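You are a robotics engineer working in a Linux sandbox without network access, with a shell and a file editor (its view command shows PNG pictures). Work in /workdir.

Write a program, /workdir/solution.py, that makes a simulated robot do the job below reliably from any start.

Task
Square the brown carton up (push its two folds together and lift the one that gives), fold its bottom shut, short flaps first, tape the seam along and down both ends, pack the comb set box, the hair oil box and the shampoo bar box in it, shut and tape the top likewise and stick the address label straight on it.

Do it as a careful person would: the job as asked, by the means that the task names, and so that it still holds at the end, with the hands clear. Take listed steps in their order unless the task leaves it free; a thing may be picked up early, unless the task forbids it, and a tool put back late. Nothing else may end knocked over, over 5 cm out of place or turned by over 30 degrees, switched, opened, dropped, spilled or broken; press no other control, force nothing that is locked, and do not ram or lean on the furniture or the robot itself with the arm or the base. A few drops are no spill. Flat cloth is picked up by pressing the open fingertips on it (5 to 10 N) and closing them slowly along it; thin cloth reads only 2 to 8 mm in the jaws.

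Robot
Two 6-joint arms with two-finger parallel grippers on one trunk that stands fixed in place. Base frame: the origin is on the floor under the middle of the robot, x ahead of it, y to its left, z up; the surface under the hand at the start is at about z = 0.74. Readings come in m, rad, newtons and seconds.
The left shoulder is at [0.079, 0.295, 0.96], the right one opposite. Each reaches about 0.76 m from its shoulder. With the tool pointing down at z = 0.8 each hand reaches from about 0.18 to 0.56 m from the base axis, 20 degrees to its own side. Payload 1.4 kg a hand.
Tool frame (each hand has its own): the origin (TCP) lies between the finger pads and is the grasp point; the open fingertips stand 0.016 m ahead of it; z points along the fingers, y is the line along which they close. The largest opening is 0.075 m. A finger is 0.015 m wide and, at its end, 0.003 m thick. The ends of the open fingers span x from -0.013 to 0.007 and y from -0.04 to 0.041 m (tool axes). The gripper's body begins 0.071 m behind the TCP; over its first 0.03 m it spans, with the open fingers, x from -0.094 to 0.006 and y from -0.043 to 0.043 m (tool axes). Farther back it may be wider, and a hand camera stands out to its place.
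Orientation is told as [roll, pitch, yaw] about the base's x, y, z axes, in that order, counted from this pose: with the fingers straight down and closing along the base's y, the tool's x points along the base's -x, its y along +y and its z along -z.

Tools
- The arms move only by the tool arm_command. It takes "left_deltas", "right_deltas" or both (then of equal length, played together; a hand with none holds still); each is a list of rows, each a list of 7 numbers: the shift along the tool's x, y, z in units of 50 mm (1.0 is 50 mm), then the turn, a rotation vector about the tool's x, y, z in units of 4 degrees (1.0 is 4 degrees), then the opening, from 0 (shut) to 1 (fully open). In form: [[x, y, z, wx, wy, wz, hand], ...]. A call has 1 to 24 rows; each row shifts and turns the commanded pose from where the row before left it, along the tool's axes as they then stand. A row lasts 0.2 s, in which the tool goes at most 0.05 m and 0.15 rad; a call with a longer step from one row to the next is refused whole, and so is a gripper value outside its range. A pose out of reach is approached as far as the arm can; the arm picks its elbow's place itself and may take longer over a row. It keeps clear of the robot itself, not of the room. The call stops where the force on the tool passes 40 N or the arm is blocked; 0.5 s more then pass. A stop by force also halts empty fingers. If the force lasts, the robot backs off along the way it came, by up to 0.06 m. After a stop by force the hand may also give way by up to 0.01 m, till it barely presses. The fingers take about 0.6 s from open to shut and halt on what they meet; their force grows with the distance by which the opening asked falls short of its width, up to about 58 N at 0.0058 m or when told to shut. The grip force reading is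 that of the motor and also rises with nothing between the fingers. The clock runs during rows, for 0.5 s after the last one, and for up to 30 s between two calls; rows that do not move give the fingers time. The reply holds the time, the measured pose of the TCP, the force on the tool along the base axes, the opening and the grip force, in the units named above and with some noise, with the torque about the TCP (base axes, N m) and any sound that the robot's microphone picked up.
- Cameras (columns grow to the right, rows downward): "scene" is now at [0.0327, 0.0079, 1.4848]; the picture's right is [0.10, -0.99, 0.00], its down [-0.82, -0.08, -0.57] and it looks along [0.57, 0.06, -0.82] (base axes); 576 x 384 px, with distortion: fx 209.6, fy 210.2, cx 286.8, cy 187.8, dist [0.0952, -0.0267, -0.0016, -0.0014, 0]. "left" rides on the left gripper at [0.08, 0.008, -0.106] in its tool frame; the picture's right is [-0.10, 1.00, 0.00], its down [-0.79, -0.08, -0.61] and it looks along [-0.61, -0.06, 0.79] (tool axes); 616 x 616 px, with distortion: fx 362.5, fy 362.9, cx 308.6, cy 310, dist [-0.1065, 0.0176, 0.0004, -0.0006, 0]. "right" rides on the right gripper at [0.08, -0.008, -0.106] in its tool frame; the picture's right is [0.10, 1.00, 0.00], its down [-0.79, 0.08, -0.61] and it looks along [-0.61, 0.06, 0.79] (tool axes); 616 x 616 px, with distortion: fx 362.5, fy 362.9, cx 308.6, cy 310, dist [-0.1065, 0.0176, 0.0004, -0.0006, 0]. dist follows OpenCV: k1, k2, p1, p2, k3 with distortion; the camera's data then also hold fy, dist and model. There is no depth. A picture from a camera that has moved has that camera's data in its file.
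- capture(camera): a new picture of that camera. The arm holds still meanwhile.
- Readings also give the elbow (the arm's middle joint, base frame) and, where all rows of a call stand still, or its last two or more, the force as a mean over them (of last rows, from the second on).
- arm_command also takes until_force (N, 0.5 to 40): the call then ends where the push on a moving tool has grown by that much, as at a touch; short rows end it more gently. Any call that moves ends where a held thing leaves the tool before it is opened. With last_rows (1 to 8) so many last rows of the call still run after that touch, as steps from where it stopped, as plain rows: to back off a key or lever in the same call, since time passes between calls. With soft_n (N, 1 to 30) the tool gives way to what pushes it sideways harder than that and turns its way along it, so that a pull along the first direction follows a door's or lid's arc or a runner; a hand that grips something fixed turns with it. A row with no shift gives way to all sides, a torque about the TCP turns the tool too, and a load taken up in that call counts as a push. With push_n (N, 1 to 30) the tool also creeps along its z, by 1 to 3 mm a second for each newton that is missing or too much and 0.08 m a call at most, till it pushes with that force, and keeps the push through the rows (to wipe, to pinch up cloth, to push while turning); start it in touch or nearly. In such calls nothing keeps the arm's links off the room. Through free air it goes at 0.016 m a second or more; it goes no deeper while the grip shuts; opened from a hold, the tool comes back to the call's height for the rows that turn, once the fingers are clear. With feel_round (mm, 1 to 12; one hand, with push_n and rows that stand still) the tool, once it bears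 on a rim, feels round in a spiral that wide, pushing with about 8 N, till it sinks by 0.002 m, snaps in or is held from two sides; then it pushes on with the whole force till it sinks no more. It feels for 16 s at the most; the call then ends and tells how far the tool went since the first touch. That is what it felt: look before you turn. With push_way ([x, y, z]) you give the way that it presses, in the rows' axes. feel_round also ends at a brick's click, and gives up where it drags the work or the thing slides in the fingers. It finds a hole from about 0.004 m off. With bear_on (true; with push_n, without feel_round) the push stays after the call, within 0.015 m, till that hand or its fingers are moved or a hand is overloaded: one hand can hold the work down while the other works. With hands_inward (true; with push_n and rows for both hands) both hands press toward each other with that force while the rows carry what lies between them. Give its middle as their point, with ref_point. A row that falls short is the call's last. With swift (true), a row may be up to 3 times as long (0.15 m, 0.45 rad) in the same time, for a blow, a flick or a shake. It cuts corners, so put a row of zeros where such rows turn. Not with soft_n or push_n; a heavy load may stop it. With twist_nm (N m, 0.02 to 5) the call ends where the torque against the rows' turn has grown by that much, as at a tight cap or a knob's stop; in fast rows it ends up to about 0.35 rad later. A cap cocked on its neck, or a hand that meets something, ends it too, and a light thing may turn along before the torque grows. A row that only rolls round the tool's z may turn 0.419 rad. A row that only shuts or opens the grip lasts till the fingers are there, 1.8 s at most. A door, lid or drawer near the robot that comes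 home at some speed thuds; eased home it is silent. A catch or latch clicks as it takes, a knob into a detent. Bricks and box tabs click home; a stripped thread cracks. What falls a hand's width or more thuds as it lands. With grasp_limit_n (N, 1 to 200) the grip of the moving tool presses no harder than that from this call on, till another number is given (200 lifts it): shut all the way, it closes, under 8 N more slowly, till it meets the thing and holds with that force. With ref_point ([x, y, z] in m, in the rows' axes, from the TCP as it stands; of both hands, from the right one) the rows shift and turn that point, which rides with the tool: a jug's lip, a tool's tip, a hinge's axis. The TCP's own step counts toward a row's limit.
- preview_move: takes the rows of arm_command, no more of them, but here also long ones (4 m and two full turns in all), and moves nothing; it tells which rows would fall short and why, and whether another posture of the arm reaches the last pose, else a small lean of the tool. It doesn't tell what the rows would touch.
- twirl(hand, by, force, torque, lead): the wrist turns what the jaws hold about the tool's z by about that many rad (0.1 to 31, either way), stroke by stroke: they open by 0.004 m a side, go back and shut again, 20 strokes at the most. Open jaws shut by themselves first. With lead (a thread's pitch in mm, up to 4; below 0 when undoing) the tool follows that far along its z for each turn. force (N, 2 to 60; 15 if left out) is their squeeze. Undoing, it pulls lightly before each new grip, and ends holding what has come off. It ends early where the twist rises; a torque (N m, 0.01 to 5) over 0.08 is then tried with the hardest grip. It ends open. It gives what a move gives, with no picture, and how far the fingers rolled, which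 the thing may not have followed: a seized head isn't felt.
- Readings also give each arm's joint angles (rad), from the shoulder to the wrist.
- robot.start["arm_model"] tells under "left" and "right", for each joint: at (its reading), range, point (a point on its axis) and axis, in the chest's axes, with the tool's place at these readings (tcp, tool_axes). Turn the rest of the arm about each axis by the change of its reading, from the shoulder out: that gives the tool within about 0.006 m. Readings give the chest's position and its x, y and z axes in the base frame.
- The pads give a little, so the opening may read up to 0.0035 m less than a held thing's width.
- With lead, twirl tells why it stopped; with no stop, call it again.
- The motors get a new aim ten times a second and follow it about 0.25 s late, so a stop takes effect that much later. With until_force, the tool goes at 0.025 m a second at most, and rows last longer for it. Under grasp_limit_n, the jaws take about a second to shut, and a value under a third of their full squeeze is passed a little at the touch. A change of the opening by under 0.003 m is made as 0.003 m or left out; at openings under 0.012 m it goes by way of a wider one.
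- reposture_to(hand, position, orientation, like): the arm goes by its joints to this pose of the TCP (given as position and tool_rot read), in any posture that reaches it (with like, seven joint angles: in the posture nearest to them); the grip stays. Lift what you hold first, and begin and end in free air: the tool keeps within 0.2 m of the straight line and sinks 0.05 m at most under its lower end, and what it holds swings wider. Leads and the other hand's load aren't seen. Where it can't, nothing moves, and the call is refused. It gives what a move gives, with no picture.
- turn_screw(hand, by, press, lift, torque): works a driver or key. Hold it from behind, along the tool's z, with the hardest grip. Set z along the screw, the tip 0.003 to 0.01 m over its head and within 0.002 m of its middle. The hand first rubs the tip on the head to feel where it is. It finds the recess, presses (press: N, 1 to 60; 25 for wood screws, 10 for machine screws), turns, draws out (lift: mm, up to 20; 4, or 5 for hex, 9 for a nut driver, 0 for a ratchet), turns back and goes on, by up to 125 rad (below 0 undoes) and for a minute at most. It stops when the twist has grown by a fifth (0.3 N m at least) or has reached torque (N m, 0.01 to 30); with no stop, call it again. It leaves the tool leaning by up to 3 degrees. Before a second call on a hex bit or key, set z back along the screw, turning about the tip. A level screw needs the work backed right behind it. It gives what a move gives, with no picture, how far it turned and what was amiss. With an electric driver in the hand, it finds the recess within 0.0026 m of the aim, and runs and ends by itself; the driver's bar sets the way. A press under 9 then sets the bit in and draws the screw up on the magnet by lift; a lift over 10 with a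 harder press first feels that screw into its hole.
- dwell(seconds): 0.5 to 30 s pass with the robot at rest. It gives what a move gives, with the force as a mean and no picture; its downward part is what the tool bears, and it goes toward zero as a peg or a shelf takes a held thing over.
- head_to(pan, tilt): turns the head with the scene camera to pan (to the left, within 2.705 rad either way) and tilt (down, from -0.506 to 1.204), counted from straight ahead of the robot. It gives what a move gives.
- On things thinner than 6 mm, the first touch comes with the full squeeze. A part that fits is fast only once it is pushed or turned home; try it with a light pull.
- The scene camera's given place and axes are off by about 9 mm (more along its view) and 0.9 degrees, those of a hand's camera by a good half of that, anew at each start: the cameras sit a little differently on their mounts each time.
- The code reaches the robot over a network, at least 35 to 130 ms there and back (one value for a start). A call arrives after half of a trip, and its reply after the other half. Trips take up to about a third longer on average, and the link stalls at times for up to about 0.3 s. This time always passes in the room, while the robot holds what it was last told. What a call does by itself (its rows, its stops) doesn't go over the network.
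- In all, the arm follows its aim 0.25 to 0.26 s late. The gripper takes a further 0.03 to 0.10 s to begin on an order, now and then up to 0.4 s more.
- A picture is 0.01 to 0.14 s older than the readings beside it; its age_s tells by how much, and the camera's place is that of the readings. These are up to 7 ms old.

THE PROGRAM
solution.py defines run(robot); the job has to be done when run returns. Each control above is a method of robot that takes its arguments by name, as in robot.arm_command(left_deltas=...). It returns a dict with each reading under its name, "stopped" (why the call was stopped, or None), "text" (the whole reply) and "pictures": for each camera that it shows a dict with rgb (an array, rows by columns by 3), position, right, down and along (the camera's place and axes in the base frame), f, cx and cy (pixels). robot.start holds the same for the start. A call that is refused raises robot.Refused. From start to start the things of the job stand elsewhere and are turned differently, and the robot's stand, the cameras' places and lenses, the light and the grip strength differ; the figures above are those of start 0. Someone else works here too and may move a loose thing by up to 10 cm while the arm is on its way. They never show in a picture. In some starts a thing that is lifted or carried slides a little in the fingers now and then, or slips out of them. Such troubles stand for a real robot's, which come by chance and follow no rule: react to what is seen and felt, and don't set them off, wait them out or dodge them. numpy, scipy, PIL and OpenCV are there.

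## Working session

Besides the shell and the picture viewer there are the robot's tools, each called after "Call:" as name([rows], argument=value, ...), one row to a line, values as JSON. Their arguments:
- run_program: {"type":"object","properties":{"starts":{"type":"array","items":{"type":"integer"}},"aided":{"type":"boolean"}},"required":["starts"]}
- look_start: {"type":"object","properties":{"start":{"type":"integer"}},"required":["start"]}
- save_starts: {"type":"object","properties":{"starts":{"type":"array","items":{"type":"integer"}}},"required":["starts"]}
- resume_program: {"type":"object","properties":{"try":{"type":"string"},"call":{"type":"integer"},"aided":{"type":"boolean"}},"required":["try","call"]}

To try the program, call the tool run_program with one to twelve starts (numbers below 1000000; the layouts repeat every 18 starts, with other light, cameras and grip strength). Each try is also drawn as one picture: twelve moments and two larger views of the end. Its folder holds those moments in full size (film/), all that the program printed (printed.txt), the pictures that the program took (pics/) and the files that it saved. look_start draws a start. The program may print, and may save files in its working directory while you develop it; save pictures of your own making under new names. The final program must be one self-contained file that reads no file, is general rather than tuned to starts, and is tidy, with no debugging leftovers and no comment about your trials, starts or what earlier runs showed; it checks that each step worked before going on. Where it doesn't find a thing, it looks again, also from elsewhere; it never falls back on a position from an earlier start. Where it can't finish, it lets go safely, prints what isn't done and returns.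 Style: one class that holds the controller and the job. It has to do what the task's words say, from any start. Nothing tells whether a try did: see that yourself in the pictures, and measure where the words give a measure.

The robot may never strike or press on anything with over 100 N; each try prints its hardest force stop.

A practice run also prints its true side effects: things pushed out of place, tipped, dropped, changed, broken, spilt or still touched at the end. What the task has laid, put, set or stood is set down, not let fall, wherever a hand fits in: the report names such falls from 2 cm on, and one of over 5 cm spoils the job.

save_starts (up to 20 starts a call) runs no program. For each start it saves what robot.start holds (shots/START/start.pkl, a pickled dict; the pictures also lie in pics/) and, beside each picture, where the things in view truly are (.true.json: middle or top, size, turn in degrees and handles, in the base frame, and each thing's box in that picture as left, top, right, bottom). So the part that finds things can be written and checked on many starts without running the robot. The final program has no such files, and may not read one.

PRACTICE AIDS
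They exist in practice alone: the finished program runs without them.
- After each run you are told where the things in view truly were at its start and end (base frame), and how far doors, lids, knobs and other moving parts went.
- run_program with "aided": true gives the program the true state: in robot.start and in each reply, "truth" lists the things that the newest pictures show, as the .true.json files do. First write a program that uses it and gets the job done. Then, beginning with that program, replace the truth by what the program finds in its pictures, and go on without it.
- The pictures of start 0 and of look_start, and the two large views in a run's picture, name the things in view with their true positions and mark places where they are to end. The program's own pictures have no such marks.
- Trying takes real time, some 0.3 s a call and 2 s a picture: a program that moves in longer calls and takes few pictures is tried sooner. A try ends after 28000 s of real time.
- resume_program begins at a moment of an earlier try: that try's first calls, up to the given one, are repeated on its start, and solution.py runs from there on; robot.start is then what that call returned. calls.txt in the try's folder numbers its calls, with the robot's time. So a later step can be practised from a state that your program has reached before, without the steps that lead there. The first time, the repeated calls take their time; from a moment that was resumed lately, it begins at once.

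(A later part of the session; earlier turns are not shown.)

```bash
cd /workdir && cat src/60_job.py src/90_run.py
```

```text
    # ------------------------------------------------------------------ the job

    def back_off(self):
        """After trouble: stop pushing, let go of what is not meant to be carried and lift the hands."""
        with contextlib.suppress(Failed):
            self.move(*[(self.tool(h), 0 * Z) for h in HANDS])
            self.wait(1)
        for h in HANDS:
            if self.held[h] not in (None, "label") and self.width(h) < 0.008:
                self.lost = self.held[h]
                self.hold(h, None)
            with contextlib.suppress(Failed):
                if not self.held[h] and self.opening[h] < self.width(h) - 0.001:
                    self.grip(h, min(self.width(h) + 0.012, FULL_OPENING))
                if self.aim[h][2, 3] < 1.05:
                    self.move(**{h: shifted(self.aim[h] @ pose(-0.03 * Z * (not self.held[h])), (0.07 if self.held[h] else 0.02) * Z)}, speed=0.5)

    def clear_up(self):
        """Set down what the hands still hold, and look where a thing that slipped from them has got to."""
        for h in HANDS:
            if self.held[h] not in (None, "label"):
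                self.withdraw(self.centre("carton"))
                self.put_back(h)
        lost, self.lost = self.lost, None
        if lost:
            self.observe(lost)

    def until(self, done, what, step, name="carton"):
        """Try a step, looking at a thing after each time, till it is done."""
        for tried in range(TRIES + 1):
            try:
                if tried:
                    self.clear_up()
                    self.observe(name)
                if done():
                    return
                if tried < TRIES:
                    step()
            except Failed as trouble:
                print(f"Trouble in trying to {what}: {trouble}.")
                self.back_off()
        raise Failed(f"could not {what}")

    def bring_gun(self, place, span, then=None, **next_settings):
        """Lift or drag the gun to about a place where the next step can follow, or at least nearer to it.

        If it has fallen on its back, it is flipped first.
        """
        def moved(way, end, then, to_x, to_y, to_yaw, lean, lift_tilt, **values):
            way(end, to_x, to_y, to_yaw, lean, lift_tilt)
            if self.rehearsing and then:
                then(**values)

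        if abs(self.things["gun"][3]) > 90:
            place, span, then, next_settings = self.usual("flipping"), 1.0, self.flip_gun, {"first": (15, -10, 30)}
            if self.plan(then, **next_settings)[0] < 2:
                return self.do(then, **next_settings)
        found = []
        for (span, then), way in itertools.product(((span, then), (1.2, None)), (self.move_gun, self.drag_gun)):
            settings = dict(self.around(*place, span, "to_"), **next_settings, lean=(13, -25, 55), lift_tilt=TILT)
            found.append((*self.choose([functools.partial(moved, way, end, then) for end in ENDS], **settings)[:2], settings))
            if found[-1][0] < MOST_STRAIN / 2:
                return self.do(found[-1][1], **settings)
        _, move, settings = min(found, key=lambda f: f[0])
        self.work(move, self.things["carton"][[0, 1, 5]], **settings)

    def ready_gun(self):
        """Lay the gun out of the way, turned so that the hand can grip it with the camera towards its head."""
        def ready():
            x, y, _, roll, _, _ = self.things["gun"]
            return self.gun_home and abs(roll) < 90 and np.all(np.abs((x, y) - station[:2]) < 0.18) and self.plan(take, tilt=TILT)[0] < 2

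        take, station = functools.partial(self.take_gun, *TAPING_GRIP), self.usual("gun")
        self.observe("gun")
        self.until(ready, "lay the gun ready", lambda: self.bring_gun(station, 1.0, take, tilt=TILT), "gun")

    def square_up(self):
        settings = {"along": (-0.042, -0.09, 0.05), "tilt": (25, 10, 30), "lean": (28, 0, 40), "pitch": (48, 44, 61), "swing": (10, 0, 35),
                    "pin": (-0.02, -0.021, 0.03)}
        held = []

        def whole(**values):
            self.open_up(133, **values)
            self.withdraw(self.centre("carton"))
            self.stand_up(*self.usual("upside down"), 35)

        def attempt():
            corner = self.angle("corner")
            to = np.clip(held[-1] * 90 / corner, held[-1] + 3, 146) if held and corner > 70 else 133
            if corner < 20 and np.linalg.norm(apply(self.place("carton"), -(LENGTH / 2 + WIDTH) * Y)[:2] - (0.06, -0.3)) > 0.66:
                return self.do(self.turn_flat, turn=(25, 10, 35))
            if corner < 20:
                self.make_room(whole, self.usual("squaring"), **settings)
            self.do(functools.partial(self.open_up, to), **settings)
            held.append(to)

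        self.observe("carton")
        self.until(lambda: self.angle("corner") > 86, "square the carton up", attempt)

    def stand_on_top(self):
        def attempt():
            self.do(self.stand_up, **self.around(*self.usual("upside down"), 0.5), swing=(30, 10, 60))

        self.until(lambda: self.stance == "upside down", "stand the carton on its top", attempt)

    def shut(self):
        """Fold the four upper flaps in, the short ones first."""
        start, short = self.usual(self.stance), {"along": (0.01, 0, 0.02), "tilt": (28, 18, 34)}
        near, far = {"tilt": (76, 68, 85)}, {"tilt": (50 if self.stance == "upright" else 70, 35, 85), "lean": (15, 10, 28)}

        def whole(along, tilt, near_tilt, far_tilt, lean):
            for step, *values in ((self.bend_flap, "left", 46, along, tilt), (self.bend_flap, "right", 46, along, tilt),
                                  (self.shut_near, near_tilt), (self.shut_far, far_tilt, lean)):
                step(*values)
                self.withdraw(self.centre("carton"))

        def crease(name):
            self.work(functools.partial(self.bend_flap, name, 46), start, **short)
            self.creased.add(name)

        self.creased = set()
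        self.make_room(whole, start, **short, near_tilt=near["tilt"], far_tilt=far["tilt"], lean=far["lean"])
        for name in HANDS:
            self.until(lambda: name in self.creased, f"bend the {name} flap", functools.partial(crease, name))
        self.until(lambda: min(self.angle("left"), self.angle("right")) > 55 and self.angle("near") > 30, "fold the short flaps",
                   lambda: self.work(self.shut_near, start, **near))
        self.until(lambda: self.angle("far") > 30, "fold the far flap", lambda: self.work(self.shut_far, start, **far))

    def tape(self):
        slopes, tried = {"midway": (-0.045, -0.07, -0.03), "slope": (89, 84, 100)}, []

        def armed(**values):
            self.hold("right", "gun", self.place("gun") @ pose(GRIP, down(*TAPING_GRIP)))
            self.tape_seam(6.5, **values)

        def attempt():
            self.make_room(armed, self.usual("taping"), **slopes)
            self.ready_gun()
            self.do(functools.partial(self.take_gun, *TAPING_GRIP), tilt=TILT)
            tried.append(min(6.5 + 0.7 * len(tried), 8))
            self.do(functools.partial(self.tape_seam, tried[-1]), **slopes)

        self.until(lambda: tried and self.tape_is_on(), "tape the seam", attempt)
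        self.bend(near=90, far=90)
        if self.stance == "upside down":
            self.ready_gun()

    def make_way(self, step, **settings):
        """Set aside the boxes that stand in the way of a step."""
        def unhindered(**values):
            self.things = {name: state for name, state in self.things.items() if name not in BOXES}
            step(**values)

        def aside(name, end, to_x, to_y, to_yaw, **values):
            hand = self.take_box(name, end, **values)
            self.lay(hand, to_x, SIDE[hand] * to_y, to_yaw)

        strain = self.plan(step, **settings)[0]
        least, values = self.plan(unhindered, **settings)
        start, ways = self.things["carton"][[0, 1, 5]], dict(self.around(*STATIONS["aside"], prefix="to_"), **BOX_GRIP)
        for name in BOXES if strain > least + 1.5 else ():
            self.rehearse(step, values)
            if sum(strain for what, strain in self.strains.items() if name in what) > 0.5:
                self.observe(name)
                self.work(self.choose([functools.partial(aside, name, end) for end in ENDS], start, **ways)[1], start, **ways)
                self.observe(name)

    def turn_upright(self):
        start = self.usual("turning")
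        settings = self.around(*start, 0.6, "to_")

        def roll(to_x, to_y, to_yaw):
            self.roll_over(to_x, to_y, to_yaw)
            if self.rehearsing and self.stance != "upright":
                self.roll_over(to_x, to_y, to_yaw)

        def attempt():
            if self.stance == "upside down":
                self.make_way(roll, **settings)
                self.make_room(roll, start, **settings)
            self.do(roll, **settings)

        self.until(lambda: self.stance == "upright", "turn the carton over", attempt)

    def pack(self, name):
        hooks = ({"by": (0.05, 0.035, 0.06), "pitch": (45, 35, 60)}, {"by": (0.03, 0.02, 0.045), "pitch": (128, 120, 140)})
        start, tried = self.usual("packing"), []

        def whole(end, **values):
            self.stow_box(self.take_box(name, end, **values))

        def drawn(by, pitch, **values):
            self.draw_box(name, by, pitch)
            if self.rehearsing:
                whole(0, **values)

        def easiest():
            self.observe(name)
            return self.choose([functools.partial(whole, end) for end in ENDS], start, **BOX_GRIP)[:2]

        def attempt():
            strain, step = easiest()
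            if strain > 1:
                strains = [self.station(drawn, start, **hook, **BOX_GRIP)[0] for hook in hooks]
                if min(strains) + 0.7 < strain:
                    self.work(drawn, start, **hooks[np.argmin(strains)], **BOX_GRIP)
                    strain, step = easiest()
            neighbour = next((n for n in BOXES if WALL[name] > 0 > WALL[n] and n in self.things), None)
            if neighbour and strain > 3:
                return self.pack(neighbour)
            self.make_room(step, start, **BOX_GRIP)
            tried.append(name)
            self.do(step, **BOX_GRIP)

        if name in self.things:
            self.until(lambda: tried and self.packed_share(name) > 0.25, f"pack the {name}", attempt)
            del self.things[name]

    def return_gun(self):
        self.observe("gun")
        self.until(lambda: np.all(np.abs(wrapped(self.things["gun"][[0, 1, 5, 3]] - (*self.gun_home, 0))) < (0.022, 0.022, 12, 90)),
                   "put the gun back", lambda: self.bring_gun(self.gun_home, 0.1), "gun")

    def label(self):
        taking, dabbing, pressed = {"pitch": (25, 18, 40), "swing": (0, -50, 50)}, {"heading": (40, -20, 60), "lean": (20, 15, 35)}, []

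        def whole(pitch, swing, **values):
            self.take_label(pitch, swing)
            self.lay_label(**values)

        def attempt():
            if self.held["left"]:
                return self.do(self.lay_label, **dabbing)
            self.work(whole, self.usual("taping"), **taking, **dabbing)

        def on_top():
            return self.things["label"][2] > self.rim()[2, 3] - 0.01

        self.observe("label")
        self.note_feeder()
        self.until(on_top, "stick the label on", attempt, "label")
        self.until(lambda: pressed, "press the label on", lambda: pressed.append(self.do(self.press_label, **dabbing)))
        self.observe("label")
        label = inverse(self.rim()) @ self.place("label")
        self.check(abs(wrapped(yaw_of(label), 90)) < 6 and np.all(np.abs(label[:2, 3]) < (0.05, 0.06)), "the label is not straight on the top")

    def stages(self):
        return [("lay the gun ready", self.ready_gun), ("square the carton up", self.square_up),
                ("stand it on its top", self.stand_on_top), ("fold its bottom shut", self.shut), ("tape its bottom", self.tape),
                ("turn it over", self.turn_upright), *[(f"pack the {name}", functools.partial(self.pack, name)) for name in BOXES],
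                ("fold its top shut", self.shut), ("tape its top", self.tape), ("put the gun back", self.return_gun),
                ("stick the label on straight", self.label)]

    def run(self):
        undone = [("find the things", self.survey)] + self.stages()
        try:
            while undone:
                undone[0][1]()
                del undone[0]
        except Exception as trouble:
            print(f"Giving up: {trouble}.")
            print("Not done: " + "; ".join(what for what, _ in undone) + ".")
            for step in [self.back_off, self.clear_up] + [self.return_gun] * bool(self.gun_home) + [lambda: self.withdraw(self.centre("carton"))]:
                    step()
        else:
            print("The carton is packed, taped and labelled.")


def run(robot):
    CartonPacker(robot).run()
```

```bash
cd /workdir && cat src/50_tape.py src/45_flaps.py
```

```text
    # ------------------------------------------------------------------ taking and setting down

    def hold(self, hand, name, tool=None):
        """Note that a hand holds a thing, as it lies to a tool pose; with None, that it holds nothing."""
        self.held[hand], self.load[hand], self.working_point[hand] = name, (0.0, TIP), TIP
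        self.carried[hand] = np.zeros((0, 4))
        if name:
            self.grasp[hand] = grasp = inverse(self.aim[hand] if tool is None else tool) @ self.place(name)
            if name == "gun":
                balls = GUN_BALLS
                self.load[hand], self.working_point[hand] = (GUN_WEIGHT, apply(grasp, GUN_CENTRE)), apply(grasp, ROLLER)
            else:
                points = edge_points(solids(self.parts(name))[1], 0.04)[1]
                balls = np.column_stack([points, np.full(len(points), 0.001)])
            self.carried[hand] = np.column_stack([apply(grasp, balls[:, :3]), balls[:, 3]])

    def bringing(self, hand, place):
        """The tool pose that has what the hand holds at a place."""
        return place @ inverse(self.grasp[hand])

    def lay(self, hand, x, y, yaw, tilt=0.0):
        """Set what a hand holds down on the table; with a tilt, it touches with an edge and sinks flat as it is let go."""
        def lowest(tool):
            return np.min(apply(tool, self.carried[hand][:, :3])[:, 2] - self.carried[hand][:, 3])

        name = self.held[hand]
        place = self.frame_of(np.r_[x, y, self.things[name][2:5], yaw])
        level = self.bringing(hand, place)
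        goal = pose(level[:3, 3], rot(place[:3, 0], tilt) @ level[:3, :3])
        goal = shifted(goal, (lowest(level) - lowest(goal)) * Z)
        self.touched = (name,)
        self.strain((hand, "tilt"), 33 - abs(tilt), 30)
        self.travel(hand, shifted(goal, 0.06 * Z))
        self.move(**{hand: shifted(goal, 0.025 * Z)}, speed=0.7)
        self.settle(hand, tolerance=0.003)
        self.move(**{hand: shifted(goal, 0.002 * Z)}, speed=0.3)
        self.hold(hand, None)
        self.stand(name, place)
        self.move(**{hand: goal}, speed=0.3)
        self.grip(hand, self.size(name)[0] + 0.012 if name in BOXES else 0.05)
        self.move(**{hand: shifted(goal, 0.08 * Z)})

    def put_back(self, hand):
        """Set what a hand holds down where it was taken."""
        self.do(functools.partial(self.lay, hand), **self.around(*self.things[self.held[hand]][[0, 1, 5]]), tilt=TILT)

    def on_handle(self, back=0.0):
        """A level frame in the gun's handle, with x towards its head."""
        return on_table(*apply(self.place("gun"), GRIP - back * X)[:2], self.things["gun"][5]) @ pose(GRIP[2] * Z)

    def grip_gun(self, rotation, back=0.0, up=0.0, force=200):
        """Close the fingers on the lying gun's handle."""
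        def handle(over=0.0):
            return self.on_handle(back) @ pose((up + over) * Z, rotation)

        self.touched = ("gun",)
        if self.rehearsing:
            (centres, radii), head = self.balls("right", handle(), 0.055), solids(self.parts("gun", whole=True)[:-1])
            self.strain(("right", "gun"), np.min(distances(centres, *head) - radii[:, None]), 0.005)
        self.travel("right", handle(0.06), 0.055)
        self.glance("gun")
        self.gun_home = self.gun_home or tuple(self.things["gun"][[0, 1, 5]])
        self.move(right=handle(0.045))
        self.settle("right")
        self.move(right=handle(), speed=0.5)
        self.settle("right")
        self.move(right=0.03 + 0.04 * abs(rotation[2, 1]))
        self.grip("right", 0.0, force)
        self.check(0.012 < self.width("right") < 0.028 + 0.03 * abs(rotation[2, 1]), "the gun's handle is not in the fingers")

    def take_gun(self, yaw, lean, tilt=0.0):
        """Lift the gun, with the camera towards its end (yaw 0) or its head (yaw 180). In a tilted hand it turns till
        its handle lies flat on the pads."""
        self.strain(("right", "tilt"), 33 - abs(tilt), 30)
        self.grip_gun(rot(X, tilt) @ down(yaw, lean), up=0.00015 * abs(tilt))
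        self.hold("right", "gun", self.on_handle() @ pose(0.00015 * abs(tilt) * Z, down(yaw, lean)))
        self.move(right=[shifted(self.aim["right"], up * Z) for up in (0.025, 0.06 + 0.001 * abs(tilt))], speed=0.4)

    def move_gun(self, end, x, y, yaw, lean, tilt):
        self.take_gun(end, lean, tilt)
        self.lay("right", x, y, yaw)

    def drag_gun(self, end, x, y, yaw, lean, tilt):
        """Hold the gun by the very end of its handle and drag it over the table."""
        self.grip_gun(rot(X, tilt) @ down(end, lean), HANDLE_END, 0.006)
        start, goal = self.place("gun"), self.frame_of(np.r_[x, y, self.things["gun"][2:5], yaw])
        grasp, places = inverse(start) @ self.aim["right"], [blend(start, goal, t) for t in (0, 0.25, 0.5, 0.75, 1)]
        self.sweep("gun", *places[1:])
        self.stand("gun", goal)
        self.move(right=[shifted(place @ grasp, 0.008 * Z) for place in places] + [goal @ grasp], speed=0.4)
        self.grip("right", 0.055)
        self.move(right=shifted(self.aim["right"], 0.06 * Z))

    def flip_gun(self, first):
        """Turn the gun end over end: raise it by its handle, swing it past the upright and lower it.

        While its head rests on the table, the handle swivels in a light grip. The hand's lean begins at `first`.
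        """
        up, length, light = 0.006, 0.279, 14

        def swung(slope, head, lean):
            side = 0.028 * np.sign(90 - slope)
            return start @ pose((head - side, 0, up - 0.028) + rot(Y, slope) @ (-length, 0, side), down(180, first + lean))

        self.grip_gun(down(180, first), HANDLE_END, up, light)
        start = self.on_handle(HANDLE_END)
        self.stand("gun", start @ pose((length - 0.03, 0, GUN_HEIGHT - 2 * GRIP[2]), rot(Y, 180)) @ inverse(start) @ self.place("gun"))
        self.move(right=[swung(slope, head, 0) for slope, head in ((20, 0.27), (40, 0.23), (55, 0.18), (70, 0.17), (90, 0.12))], speed=0.4)
        self.grip("right", 0.0)
        self.move(right=[shifted(swung(90, 0.12, lean), 0.035 * Z) for lean in (0, 50)] + [swung(125, -0.03, 50)], speed=0.5)
        self.grip("right", 0.0, light)
        self.move(right=[swung(slope, -0.03, lean) for slope, lean in ((140, 48), (155, 42), (170, 34), (180, 30))], speed=0.4)
        self.grip("right", 0.05)
        self.move(right=shifted(self.aim["right"], 0.08 * Z))

    # ------------------------------------------------------------------ taping

    def tape_seam(self, roll, midway, slope):
        """Roll the tape up the right end, along the seam and down the left end, and cut it.

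        The roller presses with the force `roll`, while the left hand holds the carton.
        """
        rim, hold = self.rim(), 12.0

        def gun(y, z, slope, along=0.0, up=0.0):
            rotation = np.column_stack([-Z, -Y, -X]) @ rot(Z, 98 - slope)
            return self.bringing("right", rim @ pose((0, y, z) - rotation @ ROLLER, rotation)), rim[:3, :3] @ (0, along, up)

        def on_seam(z, force=0.0, against=0.0):
            return touch(rim, (0, 0.075, 0.003 + z), down(-90, 27), (0, against, -force))

        def beside(z, force=0.0, against=0.0):
            return touch(rim, (0.062, 0.01, 0.002 + z), rot((-0.64, 0.77, 0), 47) @ down(-60), (0, against, -force))

        def lead(*path, speed=0.3):
            self.follow("right", path, 0.018, "the gun's roller is off its way", speed)

        self.touched = ("carton",)
        self.travel("left", on_seam(0.085)[0], FULL_OPENING)
        self.glance("carton")
        self.move(left=on_seam(0.06))
        self.settle("left")
        self.move(left=[on_seam(0.04, 3), on_seam(0.02, 7), (*on_seam(0, hold), 0.06)], speed=0.5)
        self.travel("right", gun(-0.17, -0.02, 90)[0])
        self.move(right=gun(-0.15, -0.064, 90))
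        self.settle("right")
        self.move(right=gun(-0.135, -0.064, 90), speed=0.2)
        self.move(on_seam(0, hold, -0.65 * roll), gun(-0.135, -0.057, 90, roll), 0.5)
        self.move(right=gun(-0.135, -0.004, 90, roll), speed=0.2)
        landing = -0.105 + np.clip(self.miss("right") @ rim[:3, 1] - 0.01, 0, 0.012)
        self.move(on_seam(0, hold), gun(-0.135, -0.004, 90, 0.5), 0.5)
        self.move(right=[gun(-0.134, 0.014, 88), gun(landing - 0.002, 0.018, 86)], speed=0.4)
        lead(gun(landing, 0.013, 86, 0, -roll), gun(-0.085, 0.013, 87, 1, -roll), gun(midway, 0.013, slope, 1, -roll))
        self.bend(near=90, far=90, left=92, right=92)
        self.move(left=[on_seam(0), shifted(on_seam(0.03)[0], 0.01 * rim[:3, 1]), (*beside(0.025), 0.0), beside(0.01)])
        self.move(left=beside(0), speed=0.3)
        self.move(left=beside(0, hold))
        lead(gun(0.03, 0.013, 58, 1, -roll), gun(0.112, 0.013, 44, 1, -roll))
        lead([gun(0.116, 0.013, 43), gun(0.139, 0.012, 42), gun(0.142, -0.014, 41), gun(0.135, -0.016, 41)])
        self.sounds = ""
        for force in roll + np.array([0, 1.2, 2.4]):
            self.move(beside(0, hold, 0.55 * force), gun(0.135, -0.019, 41, -force, -1), 0.5)
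            if "rip" in self.sounds:
                break
        lead(gun(0.135, -0.057, 41, -force, -1), speed=0.2)
        self.sounds = ""
        for slope in (56, 62, 68):
            self.move(right=gun(0.123 + max(0.012, -0.0275 * np.cos(np.radians(slope + 63))), -0.057, slope, -4), speed=0.3)
            if "snap" in self.sounds:
                break
        self.move(beside(0, hold), gun(0.141, -0.05, slope), 0.5)
        self.move(right=gun(0.155, -0.05, slope))
        self.move(left=[beside(0), beside(0.025)])
        self.withdraw(rim[:3, 3])
        self.move(right=[gun(0.16, -0.05, slope), gun(0.16, 0.05, slope)])

    def tape_contrast(self):
        """How much redder and less blue than the carton beside them are points down both ends, and points along the seam."""
        rim, legs = self.rim(), (-0.012, -0.022, -0.032)
        points = np.array([(0, y, z) for y in (-0.123, 0.123) for z in legs] + [(0, y, 0.002) for y in np.linspace(-0.11, 0.11, 12)])
        normals, best = np.repeat([-Y, Y, Z], (3, 3, 12), 0), np.full(len(points), -np.inf)
        views = self.looks(*CAMERAS)
        self.travel("right", self.lookout("right", apply(rim, points[0]), apply(rim, (-0.22, -0.3, 0.2))))
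        for opening in (FULL_OPENING, 0.0):
            self.grip("right", opening)
            views += self.looks("right")
        self.withdraw(rim[:3, 3])
        for view in views:
            rgb, clear = self.sample(view, self.project(view, apply(rim, points[:, None] + np.outer((-0.012, 0.012, -0.05, 0.05), X))))
            blue, lines = self.chroma(rgb) @ (-1, 1), apply(inverse(rim), view["frame"][:3, 3]) - points
            facing = clear.all(1) & (np.sum(lines * normals, 1) > 0.2 * np.linalg.norm(lines, axis=1))
            best[facing] = np.maximum(best, blue[:, 2:].min(1) - blue[:, :2].mean(1))[facing]
        return best[:6], best[6:]

    def tape_is_on(self):
        return all(np.all(contrast[np.isfinite(contrast)] > least) for contrast, least in zip(self.tape_contrast(), (0.08, 0.3)))

    # ------------------------------------------------------------------ folding the flaps

    def hinge(self, name, angle):
        """Frame on a flap's crease: z runs along the flap as it stands at an angle, x towards its inner side."""
        frame, size = self.parts("carton")[(ANGLES[name] - ANGLES["near"]) * (2 if self.stance == "upright" else 3)]
        return frame @ pose(size[2] / 2 * Z, rot(Y, angle))

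    def on_flap(self, name, angle, rotation, force, along, radius, off):
        """Waypoint with closed fingertips on the outside of a flap; the rotation is in the carton's axes."""
        hinge = self.hinge(name, angle)
        return tip_at(apply(hinge, (-off, along, radius)), self.place("carton")[:3, :3] @ rotation), force * hinge[:3, 0]

    def bend_flap(self, name, to, along, tilt):
        """Pinch a flap and bend it in, bearing down so that the carton stays put. A new crease is stiff."""
        hand, side, start = "right" if name in HANDS else "left", 1 if name in ("near", "right") else -1, self.angle(name)

        def pinch(angle, back=0.0):
            return self.hinge(name, angle) @ pose((0, side * along, 0.063), rot(X, -side * tilt) @ down(-90 * side)) @ pose(-back * Z)

        self.touched = ("carton",)
        self.travel(hand, pinch(start, 0.05), 0.05)
        self.glance("carton")
        self.settle(hand)
        self.move(**{hand: pinch(start)}, speed=0.6)
        self.settle(hand)
        self.move(**{hand: 0.015})
        self.grip(hand, 0.0, 30)
        self.check(0.001 < self.width(hand) < 0.007, f"the {name} flap is not between the fingers")
        angles = np.linspace(start, to, 7)
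        self.follow(hand, [[-5 * Z]] + [[pinch(a) for a in angles[i:i + 2]] for i in (1, 3, 5)], 0.025, f"the {name} flap jams", 0.6)
        self.wait(5 if to > 60 else 1)
        self.bend(**{name: 0.56 * to})
        self.move(**{hand: [pinch(0.75 * to), (pinch(0.57 * to), 0 * Z)]})
        self.grip(hand, 0.03)
        self.move(**{hand: pinch(0.57 * to, 0.06)})

    def shut_near(self, tilt):
        """Push both short flaps deep into the carton, so that they spring back to level, and bend the near flap in.

        Where packed things stop the right short flap, the right hand holds it down till the near flap lies on it.
        """
        packed = self.stance == "upright"
        deepest = {1: 149, -1: 118 if packed else 149}

        def flap(side, angle, force=0.0, x=0.0, radius=0.065, off=0.005):
            rotation = rot(Y, -np.interp(angle, (0, 90), (22, 12))) @ down(-90 * side, np.interp(angle, (90, 156), (35, 16)))
            return self.on_flap(HANDS[side < 0], angle, rotation, force, side * x, radius, off)

        def leave(side):
            return [flap(side, a) for a in (135, 120, 105, 90, 70, 50)] + [flap(side, 10, 0, 0, 0.1, 0.03)]

        self.touched = ("carton",)
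        for h in HANDS:
            self.travel(h, flap(SIDE[h], 10, 0, 0, 0.1, 0.03)[0], 0.0)
        self.glance("carton")
        self.both(lambda s: flap(s, 10, off=0.01))
        self.settle(*HANDS)
        self.both(lambda s: [flap(s, min(a, deepest[s]), min(a / 30, 4)) for a in np.linspace(30, 149, 10)], 0.6)
        self.wait(8)
        self.bend(left=93, right=93)
        self.move(leave(1), [flap(-1, 105, 2), flap(-1, 98, 2, 0.03)] if packed else leave(-1))
        self.bend_flap("near", 80, 0.106, tilt)
        if packed:
            self.move(right=[(shifted(self.aim["right"], 0.01 * Z), 0 * Z), shifted(self.aim["right"], (0, -0.02, 0.1))], speed=0.6)

    def shut_far(self, tilt, lean):
        """Bend the far flap in while the right hand presses the near one flat, out of the other hand's way."""
        start = self.angle("near")

        def press(angle, force=0.0, off=0.0):
            return self.on_flap("near", angle, rot(Y, -lean) @ down(90, lean), force, -0.07, 0.055, 0.003 + off)

        self.touched = ("carton",)
        self.travel("right", shifted(press(start, off=0.015)[0], 0.04 * Z), 0.0)
        self.glance("carton")
        self.move(right=press(start, off=0.012))
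        self.move(right=[press(a, f) for a, f in zip(np.linspace(start, 90, 5), (0, 2, 4, 5, 6))], speed=0.5)
        self.bend(near=90)
        self.bend_flap("far", 80, 0.106, tilt)
        self.bend(near=50)
        self.move(right=[press(90), press(70), press(48), press(48, off=0.02), shifted(press(48, off=0.02)[0], 0.04 * Z)], speed=0.6)
```

```bash
cd /workdir && cat src/55_pack.py tmp/dry.py
```

```text
    # ------------------------------------------------------------------ packing

    def box_frame(self, name, heading):
        """A frame on a box's top, with y along it and x about at a heading."""
        x, y, _, _, _, yaw, _, _, height = self.things[name]
        return on_table(x, y, heading + wrapped(yaw - heading, 180)) @ pose(height * Z)

    def hand_for(self, name):
        return "left" if self.things[name][1] > 0 else "right"

    def draw_box(self, name, by, pitch):
        """Hook the fingertips behind a box and draw it out: towards the robot or, with a pitch over 90, away from it."""
        hand, top, width, side = self.hand_for(name), self.box_frame(name, 0), self.size(name)[0], np.sign(90 - pitch)

        def hook(x, z, pull=0.0, press=0.0):
            return touch(top, (side * (width / 2 + x), 0, z), rot(Y, pitch) @ tool_axes(X, Y), (-side * pull, 0, -press))

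        self.touched = (name, "label", "feeder")
        self.travel(hand, hook(-0.025, 0.025)[0], 0.0)
        self.glance(name)
        self.settle(hand)
        self.move(**{hand: [hook(0.008, 0.004), hook(0.013, -0.004), -3 * Z, hook(0.013 - by, -0.004, 2, 3), 0 * Z]}, speed=0.3)
        self.move(**{hand: hook(-by, 0.02)})
        self.stand(name, shifted(self.place(name), -side * (by - 0.005) * top[:3, 0]))

    def take_box(self, name, end, along, lean, tilt):
        """Grip a box lightly across its width and lift it, with the camera towards its left end (0) or its right (180).

        In a tilted hand it turns till it lies flat on the pads, and is held less well.
        """
        hand, width, depth = self.hand_for(name), self.size(name)[0], DEPTH[name] - 0.0002 * abs(tilt)
        heading = yaw_of(self.box_frame(name, end))

        def top(up, tilt=tilt):
            gripping = touch(self.box_frame(name, heading), (0, along, -depth), rot(Y, tilt) @ down(-90, lean))[0]
            return gripping @ pose(-up * rot(Y, lean) @ Z)

        self.touched = (name,)
        self.strain((hand, "tilt"), 14 - abs(tilt), 11)
        self.travel(hand, top(0.055), width + 0.012 + 0.0002 * abs(tilt))
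        self.glance(name)
        self.follow(hand, [top(0.041), top(depth + 0.012)], 0.012, "something is in the hand's way", 0.7)
        self.settle(hand)
        self.follow(hand, [top(depth / 2), top(0)], 0.012, "something is in the hand's way", 0.5)
        self.settle(hand)
        self.move(**{hand: width + 0.006})
        self.grip(hand, 0.0, 9)
        self.check(abs(self.width(hand) - width) < 0.007, f"the {name} is not in the fingers")
        self.hold(hand, name, top(0, 0))
        self.move(**{hand: shifted(top(0), 0.065 * Z)}, speed=0.6)
        return hand

    def stow_box(self, hand):
        """Lower a box to the carton's floor and, unless it is the last, push it to a long wall."""
        name = self.held[hand]
        carton, (width, _, height), side = self.place("carton"), self.size(name), WALL[name]
        x, y, floor = 0.012 * side - 0.002 * (side == 0), -0.032, 0.008

        def box(up, x=x):
            lean = np.interp(up, (0.06, 0.19), (3 + 250 * x, 16))
            turn = rot(Z, 0 if self.grasp[hand][0, 1] > 0 else 180)
            return self.bringing(hand, carton @ pose((x, y, floor + up), rot(Y, -lean)) @ pose(height / 2 * Z, turn))

        def tips(x, z):
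            return touch(carton, (x, y, floor + z), rot(Y, -5 - 250 * x) @ down(-90, 16))

        def go(*path, speed=0.7):
            self.move(**{hand: list(path)}, speed=speed)

        self.touched = ("carton", name)
        self.travel(hand, box(0.21))
        self.settle(hand)
        go(box(0.16), box(0.11), box(0.06), box(0.04))
        go(box(0.002), speed=0.3)
        self.check(self.width(hand) > width - 0.007, f"the {name} has left the fingers")
        self.grip(hand, width + 0.007 + 0.005 * abs(side))
        self.hold(hand, None)
        self.put(name, carton @ pose((side * (0.082 - width / 2), y, floor + height / 2)))
        go(box(0.055), speed=0.6)
        if side:
            behind = x - side * (width / 2 + 0.014)
            self.grip(hand, 0.0, 9)
            self.check(self.width(hand) < 0.004, f"the {name} hangs between the fingers")
            self.follow(hand, [tips(behind, height + 0.012), tips(behind, 0.012)], 0.014, f"there is no gap beside the {name}", 0.6)
            go(tips(side * (0.079 - width), 0.012), speed=0.4)
            go(tips(side * 0.015, 0.015), tips(0, 0.07))
        go(box(0.06, 0), box(0.13, 0), box(0.2, 0), speed=1.0)

    def packed_share(self, name):
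        """How much of a box shows inside the carton, seen from above. Shade is left out: it looks orange there."""
        def above(hand, along, lean):
            self.travel(hand, carton @ pose((0, along, 0.225), down(-90, lean)), FULL_OPENING)

        carton, (width, length, height) = self.place("carton"), BOXES[name]
        _, look, values = self.choose([functools.partial(above, h) for h in HANDS], along=(0.03, -0.02, 0.05), lean=(16, 0, 30))
        look(**values)
        view, = self.looks(*look.args)
        self.withdraw(carton[:3, 3])
        rgb, clear = self.sample(view, self.project(view, apply(carton, self.grid((-0.08, 0.08), (-0.115, 0.115), 0.008 + height))))
        lit = rgb.max(2) > 0.65 * np.percentile(rgb.max(2), 72)
        return np.sum(clear & lit & (self.share(view, rgb, self.colours[name]) > 0.55)) * CELL ** 2 / (width * length)

    # ------------------------------------------------------------------ labelling

    def take_label(self, pitch, swing):
        """Pinch the label's free end and peel it off the feeder."""
        def pinch(x, z=0.0):
            return touch(self.place("label"), (x, 0, z), rot(Z, swing) @ rot(Y, pitch) @ tool_axes(X, Y))[0]

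        self.touched = ("label", "feeder")
        self.travel("left", pinch(-0.075, 0.008), 0.03)
        self.glance("label")
        self.settle("left")
        self.move(left=pinch(-0.043), speed=0.3)
        self.settle("left")
        self.move(left=0.012)
        self.grip("left", 0.0)
        self.hold("left", "label")
        self.move(left=[pinch(-0.043, 0.008), pinch(-0.04, 0.025), pinch(-0.04, 0.06), pinch(-0.06, 0.1)], speed=0.4)

    def dab(self, place, x, y, rotation):
        """Press on the label with closed fingertips; wiping would drag the carton along."""
        def tips(z, force=0.0):
            return touch(self.rim(), (*apply(inverse(self.rim()) @ place, (x, y, 0))[:2], 0.002 + z), rotation, -force * Z)

        return [tips(0.012), tips(0), tips(0, 5), tips(0, 5), tips(0), tips(0.012)]

    def lay_label(self, heading, lean):
        """Lay the label along the seam, half over the tape, and let go while the other hand presses it on."""
        place = self.rim() @ pose((0.035, 0, 0.002), rot(Z, -90))

        def end(x, z, tip):
            return self.bringing("left", place @ pose((x, 0, z), rot(Y, tip)) @ pose(0.043 * X))

        def dab(x):
            return self.dab(place, x, 0, down(heading, lean))

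        self.touched = ("carton", "label")
        self.travel("left", end(-0.035, 0.075, 0))
        self.settle("left")
        self.move(left=[end(-0.03, 0.05, 0), end(-0.036, 0.03, 2), end(-0.041, 0.014, 5), end(-0.043, 0.009, 7)], speed=0.3)
        leaving = [end(-0.05, 0.009, 7), end(-0.07, 0.009, 7), end(-0.1, 0.025, 7)]
        self.hold("left", None)
        self.put("label", place)
        self.travel("right", shifted(dab(0.045)[0][0], 0.02 * Z), 0.0)
        self.move(right=dab(0.045) + dab(0.02) + dab(0.01)[:3], speed=0.5)
        self.move(left=[0.012] + leaving, speed=0.2)
        self.move(right=dab(0.01)[4:], speed=0.5)

    def press_label(self, heading, lean):
        """Dab all over the label, going on from the end that is stuck."""
        place = self.place("label") @ pose(rotation=rot(Z, 0 if self.place("label")[:3, 0] @ self.rim()[:3, 1] < 0 else 180))
        dabs = [sum((self.dab(place, x, y, down(heading, lean)) for y in (0.02, -0.02)), []) for x in np.linspace(0.047, -0.047, 6)]
        self.touched = ("carton", "label")
        self.travel("right", shifted(dabs[0][0][0], 0.02 * Z), 0.0)
        for path in dabs:
            self.move(right=path, speed=0.5)
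        self.move(right=shifted(self.aim["right"], 0.03 * Z))
# offline run of the whole job on the model: python3 tmp/dry.py layouts [stages]
import sys,json,glob,pickle,time,os;sys.path.insert(0,'/workdir')
from lib import *
np.set_printoptions(precision=3,suppress=True,linewidth=220,legacy='1.25')
def nm(f): return getattr(f,'__name__',None) or f.func.__name__+str(tuple(round(a,3) if isinstance(a,float) else getattr(a,'__name__','then') if callable(a) else a for a in f.args))
def top(c): return ' '.join(f"{'-'.join(k) if isinstance(k,tuple) else k}={v:.1f}@{c.where.get(k)}" for k,v in sorted(c.strains.items(),key=lambda t:-t[1]) if v>.15)
class Dry(CartonPacker):
    quiet=.5
    def call(s,*a,**k): return s.state
    def play(s,rows):
        for h in rows: s.opening[h],s.push[h],s.aim[h]=rows[h][-1]
    where={}
    def strain(s,w,m,c):
        if s.tolerated==np.inf and max(0,1-m/c)**2>s.strains.get(w,0):
            f=sys._getframe(1)
            while f.f_code.co_name in('judge','move','travel','both','sweep','follow','stand'): f=f.f_back
            s.where[w]=f'{f.f_code.co_name}+{f.f_lineno-f.f_code.co_firstlineno}'
        super().strain(w,m,c)
    def way(s,h,goal,op):
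        t=time.time();r=super().way(h,goal,op)
        if r is None or time.time()-t>3:
            f=sys._getframe(2);P=[s.aim[h]]+list(s.by_joints(h,s.motor_angles(h,s.aim[h]),s.motor_angles(h,goal)));B=[s.balls(h,p,op) for p in P];o=HANDS[h=='left'];o=s.balls(o,s.aim[o],s.opening[o])
            G={'arms':[s.gap_between(b,o)-.012 for b in B],'body':[s.body_gap(h,p,b) for p,b in zip(P,B)],**{n:[(distances(b[0],*solids(x))-b[1][:,None]).min() for b in B] for n,x in s.obstacles().items()}}
            print('   NO WAY' if r is None else '   slow way',h,f'{f.f_code.co_name}+{f.f_lineno-f.f_code.co_firstlineno}',{k:np.array([g[0],min(g),g[-1]]) for k,g in G.items() if min(g)<.025},round(s.reach(h,[s.aim[h]]),2),round(s.reach(h,[goal]),2),f'{time.time()-t:.0f}s')
        return r
    def settle(s,*a,**k): pass
    def miss(s,h): return 0*Z
    def tool(s,h): return s.aim[h]
    def pin_lip(s,lip):
        with contextlib.suppress(Failed) if not s.rehearsing else contextlib.nullcontext(): super().pin_lip(lip)
    def check(s,c,m):
        if 'fingers' not in m: super().check(c,m)
    def observe(s,n): s.withdraw(s.centre(n))
    def glance(s,n): pass
    def tape_is_on(s): return True
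    def packed_share(s,n): return s.things[n][2]>TABLE+s.size(n)[2]/2+.004
    def regain_command(s,h): pass
    def back_off(s): raise RuntimeError('gave up')
    def do(s,step,**k):
        t=time.time();st,v=s.plan(step,**k)
        if st<s.quiet and any(w in nm(step) for w in('slide','moved','turn_f','lay(','aside','stand_up','roll','drawn')): print('  ',nm(step),np.array(list(v.values())))
        if st>=s.quiet: print(f"   {nm(step)} {st:.2f}",{a:round(b,3 if abs(b)<1 else 0) for a,b in v.items()},top(s),f'{time.time()-t:.0f}s')
        step(**v)
    def station(s,step,start,**k):
        t=time.time();r=super().station(step,start,**k)
        if r[0]>=s.quiet: print(f'     station {nm(step)} {r[0]:.2f}',np.array(r[1]),top(s),f'{time.time()-t:.0f}s')
        return r
def sized(c):
    for k in BOXES:
        if k in c.things: c.things[k]=np.r_[c.things[k][:6],BOXES[k]]
    return c
def layout(n):
    class R: start=pickle.load(open(f'/workdir/shots/{n}/start.pkl','rb'))
    c=Dry(R);f=sorted(glob.glob(f'/workdir/tmp/lay_{n}.pkl'))
    if f:
        d=pickle.load(open(f[0],'rb'));c.__dict__.update({k:d[k] for k in('things','fixtures','errors','table_corner')})
    else:
        T={t['name']:t for f in glob.glob(f'/workdir/shots/{n}/pics/*.true.json') for t in json.load(open(f))['things']}
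        b=T['brown carton'];c.things['carton']=np.r_[b['centre'][:2],TABLE,0,0,b['yaw']+90,2,0,0,0,0];C=c.place('carton')
        g=T.get('red tape gun',dict(centre=apply(C,(0,-.37,0)),yaw=b['yaw']+90));c.things['gun']=np.r_[g['centre'][:2],TABLE,0,0,g['yaw']]
        for k in[*BOXES,'label']: t=T[k if k!='label' else 'address label'];c.things[k]=np.r_[t['centre'],0,0,t['yaw']+90]
        c.note_feeder();c.table_corner=pose((0,0,0))@C@pose((-.19,.48,0))
        c.fixtures['table']=c.table_corner @ pose((1, -1, -0.1)), (2.02, 2, 0.2);c.fixtures['wall']=c.table_corner @ pose((0, 0.1, 0)), (4, 0.2, 2)
        c.fixtures['leaflet']=C@pose((.29,-.19,0),rot(Y,18))@pose((.04,0,.1425)),(.09,.44,.285)
    for h in HANDS: c.aim[h]=c.true_pose(h,np.radians(REST))
    return sized(c)
def marked(run,k):
    class R: start=pickle.load(open(f'/workdir/shots/{int(run.split("start")[1])%18}/start.pkl','rb'))
    c=Dry(R);d=pickle.load(open(f'/workdir/runs/{run}/mark_{k}.pkl','rb'));d.pop('state');c.__dict__.update(d);c.leeway=.012;return sized(c)
if __name__=='__main__' and ':' in sys.argv[1]:
    for it in sys.argv[1].split(','):
        run,k=it.split(':');k=int(k);run=run if '_' in run else '076_start'+run;c=marked(run,k);print(run,k,c.things['carton'][[0,1,5]]);t=time.time()
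        if len(sys.argv)>3: c.quiet=float(sys.argv[3])
        try:
            for what,st in c.stages()[k:int(sys.argv[2])]: st()
        except (Failed,RuntimeError) as e: print('   FAILED in',what,e)
        print(f'   {time.time()-t:.0f}s')
elif __name__=='__main__':
    for n in map(int,sys.argv[1].split(',')):
        c=layout(n);print('LAYOUT',n,c.things['carton'][[0,1,5]],'gun',c.things['gun'][[0,1,5]]);t=time.time()
        if len(sys.argv)>3: c.quiet=float(sys.argv[3])
        try:
            for what,st in c.stages()[:int(sys.argv[2]) if len(sys.argv)>2 else None]: st()
        except (Failed,RuntimeError) as e: print('   FAILED in',what,e)
        print(f'   {time.time()-t:.0f}s')
```

```bash
cd /workdir && (timeout 500 python3 -u tmp/dry.py 7 3 0.01 > tmp/d7n.txt 2>&1 &) ; timeout 500 python3 -u tmp/old/dry.py 7 3 0.01 > tmp/d7o.txt 2>&1; sleep 45; cat tmp/d7n.txt; echo; cat tmp/d7o.txt; diff <(cat old/src_088/40_square.py) src/40_square.py
```

```text
LAYOUT 7 [ 0.482 -0.048 -4.194] gun [ 0.518 -0.421 -5.025]
   moved('move_gun', 0, 'then') [ 0.427 -0.514 44.47   3.683 10.647  4.15 ]
     station whole 0.21 [ 0.464 -0.069 33.031]  15s
   slide_flat [ 0.464 -0.069 33.102 -0.011 13.714 22.042]
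   open_up(133,) 0.01 {'along': -0.042, 'tilt': 25.0, 'lean': 28.0, 'pitch': 48.0, 'swing': 21.0, 'pin': -0.016}  1s
   NO WAY left withdraw+4 {'arms': array([0.002, 0.002, 0.404]), 'carton': array([ 0.037, -0.015,  0.279])} 0.4 0.15 11s
Trouble in trying to square the carton up: the left arm finds no free way.
   FAILED in square the carton up gave up
   41s

LAYOUT 7 [ 0.482 -0.048 -4.194] gun [ 0.518 -0.421 -5.025]
   moved(0, 'then') [ 0.437 -0.528 43.809 15.761 -3.707]
   slide_flat [ 0.497 -0.081 -1.287  0.    14.    10.   ]
   open_up(133,) 0.02 {'along': -0.042, 'tilt': 25.0, 'lean': 28.0, 'pitch': 48.0, 'swing': 10.0}  0s
   stand_up [ 0.42 -0.06 12.   30.  ]
   17s
30a31,47
>     def turn_flat(self, turn):
>         """Push on the far end of the flat carton's left fold, so that it turns and its right fold comes nearer."""
>         start, pivot = self.place("carton"), np.array([-0.17, -WIDTH / 2, 0])
>         places = [start @ pose(pivot, rot(Z, -angle)) @ pose(-pivot) for angle in np.linspace(0, turn, 5)]
> 
>         def fold(frame, gap=0.0, height=0.003):
>             return touch(frame, (0.1, LENGTH / 2 + 0.009 + gap, height), down(-90, 5))
> 
>         self.touched = ("carton",)
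>         self.sweep("carton", *places[1:])
>         self.travel("left", fold(start, 0.012, 0.05)[0], 0.0)
>         self.glance("carton")
>         self.move(left=fold(start, 0.012, 0.015))
>         self.settle("left")
>         self.stand("carton", places[-1])
>         self.move(left=[fold(start, 0.012), *map(fold, places), fold(places[-1], 0.012), fold(places[-1], 0.012, 0.05)], speed=0.4)
> 
83c100
<     def open_up(self, to, along, tilt, lean, pitch, swing):
---
>     def open_up(self, to, along, tilt, lean, pitch, swing, pin):
91c108
<             return touch(carton, (x, -0.02, z), tool_axes(rot(Y, pitch) @ rot(Z, -swing) @ X, Y), -force * Z)
---
>             return touch(carton, (x, pin, z), tool_axes(rot(Y, pitch) @ rot(Z, -swing) @ X, Y), -force * Z)
104a122
>             self.strain(("left", "edge"), self.inland(apply(carton, (-0.146, pin, 0))), 0.015)
```

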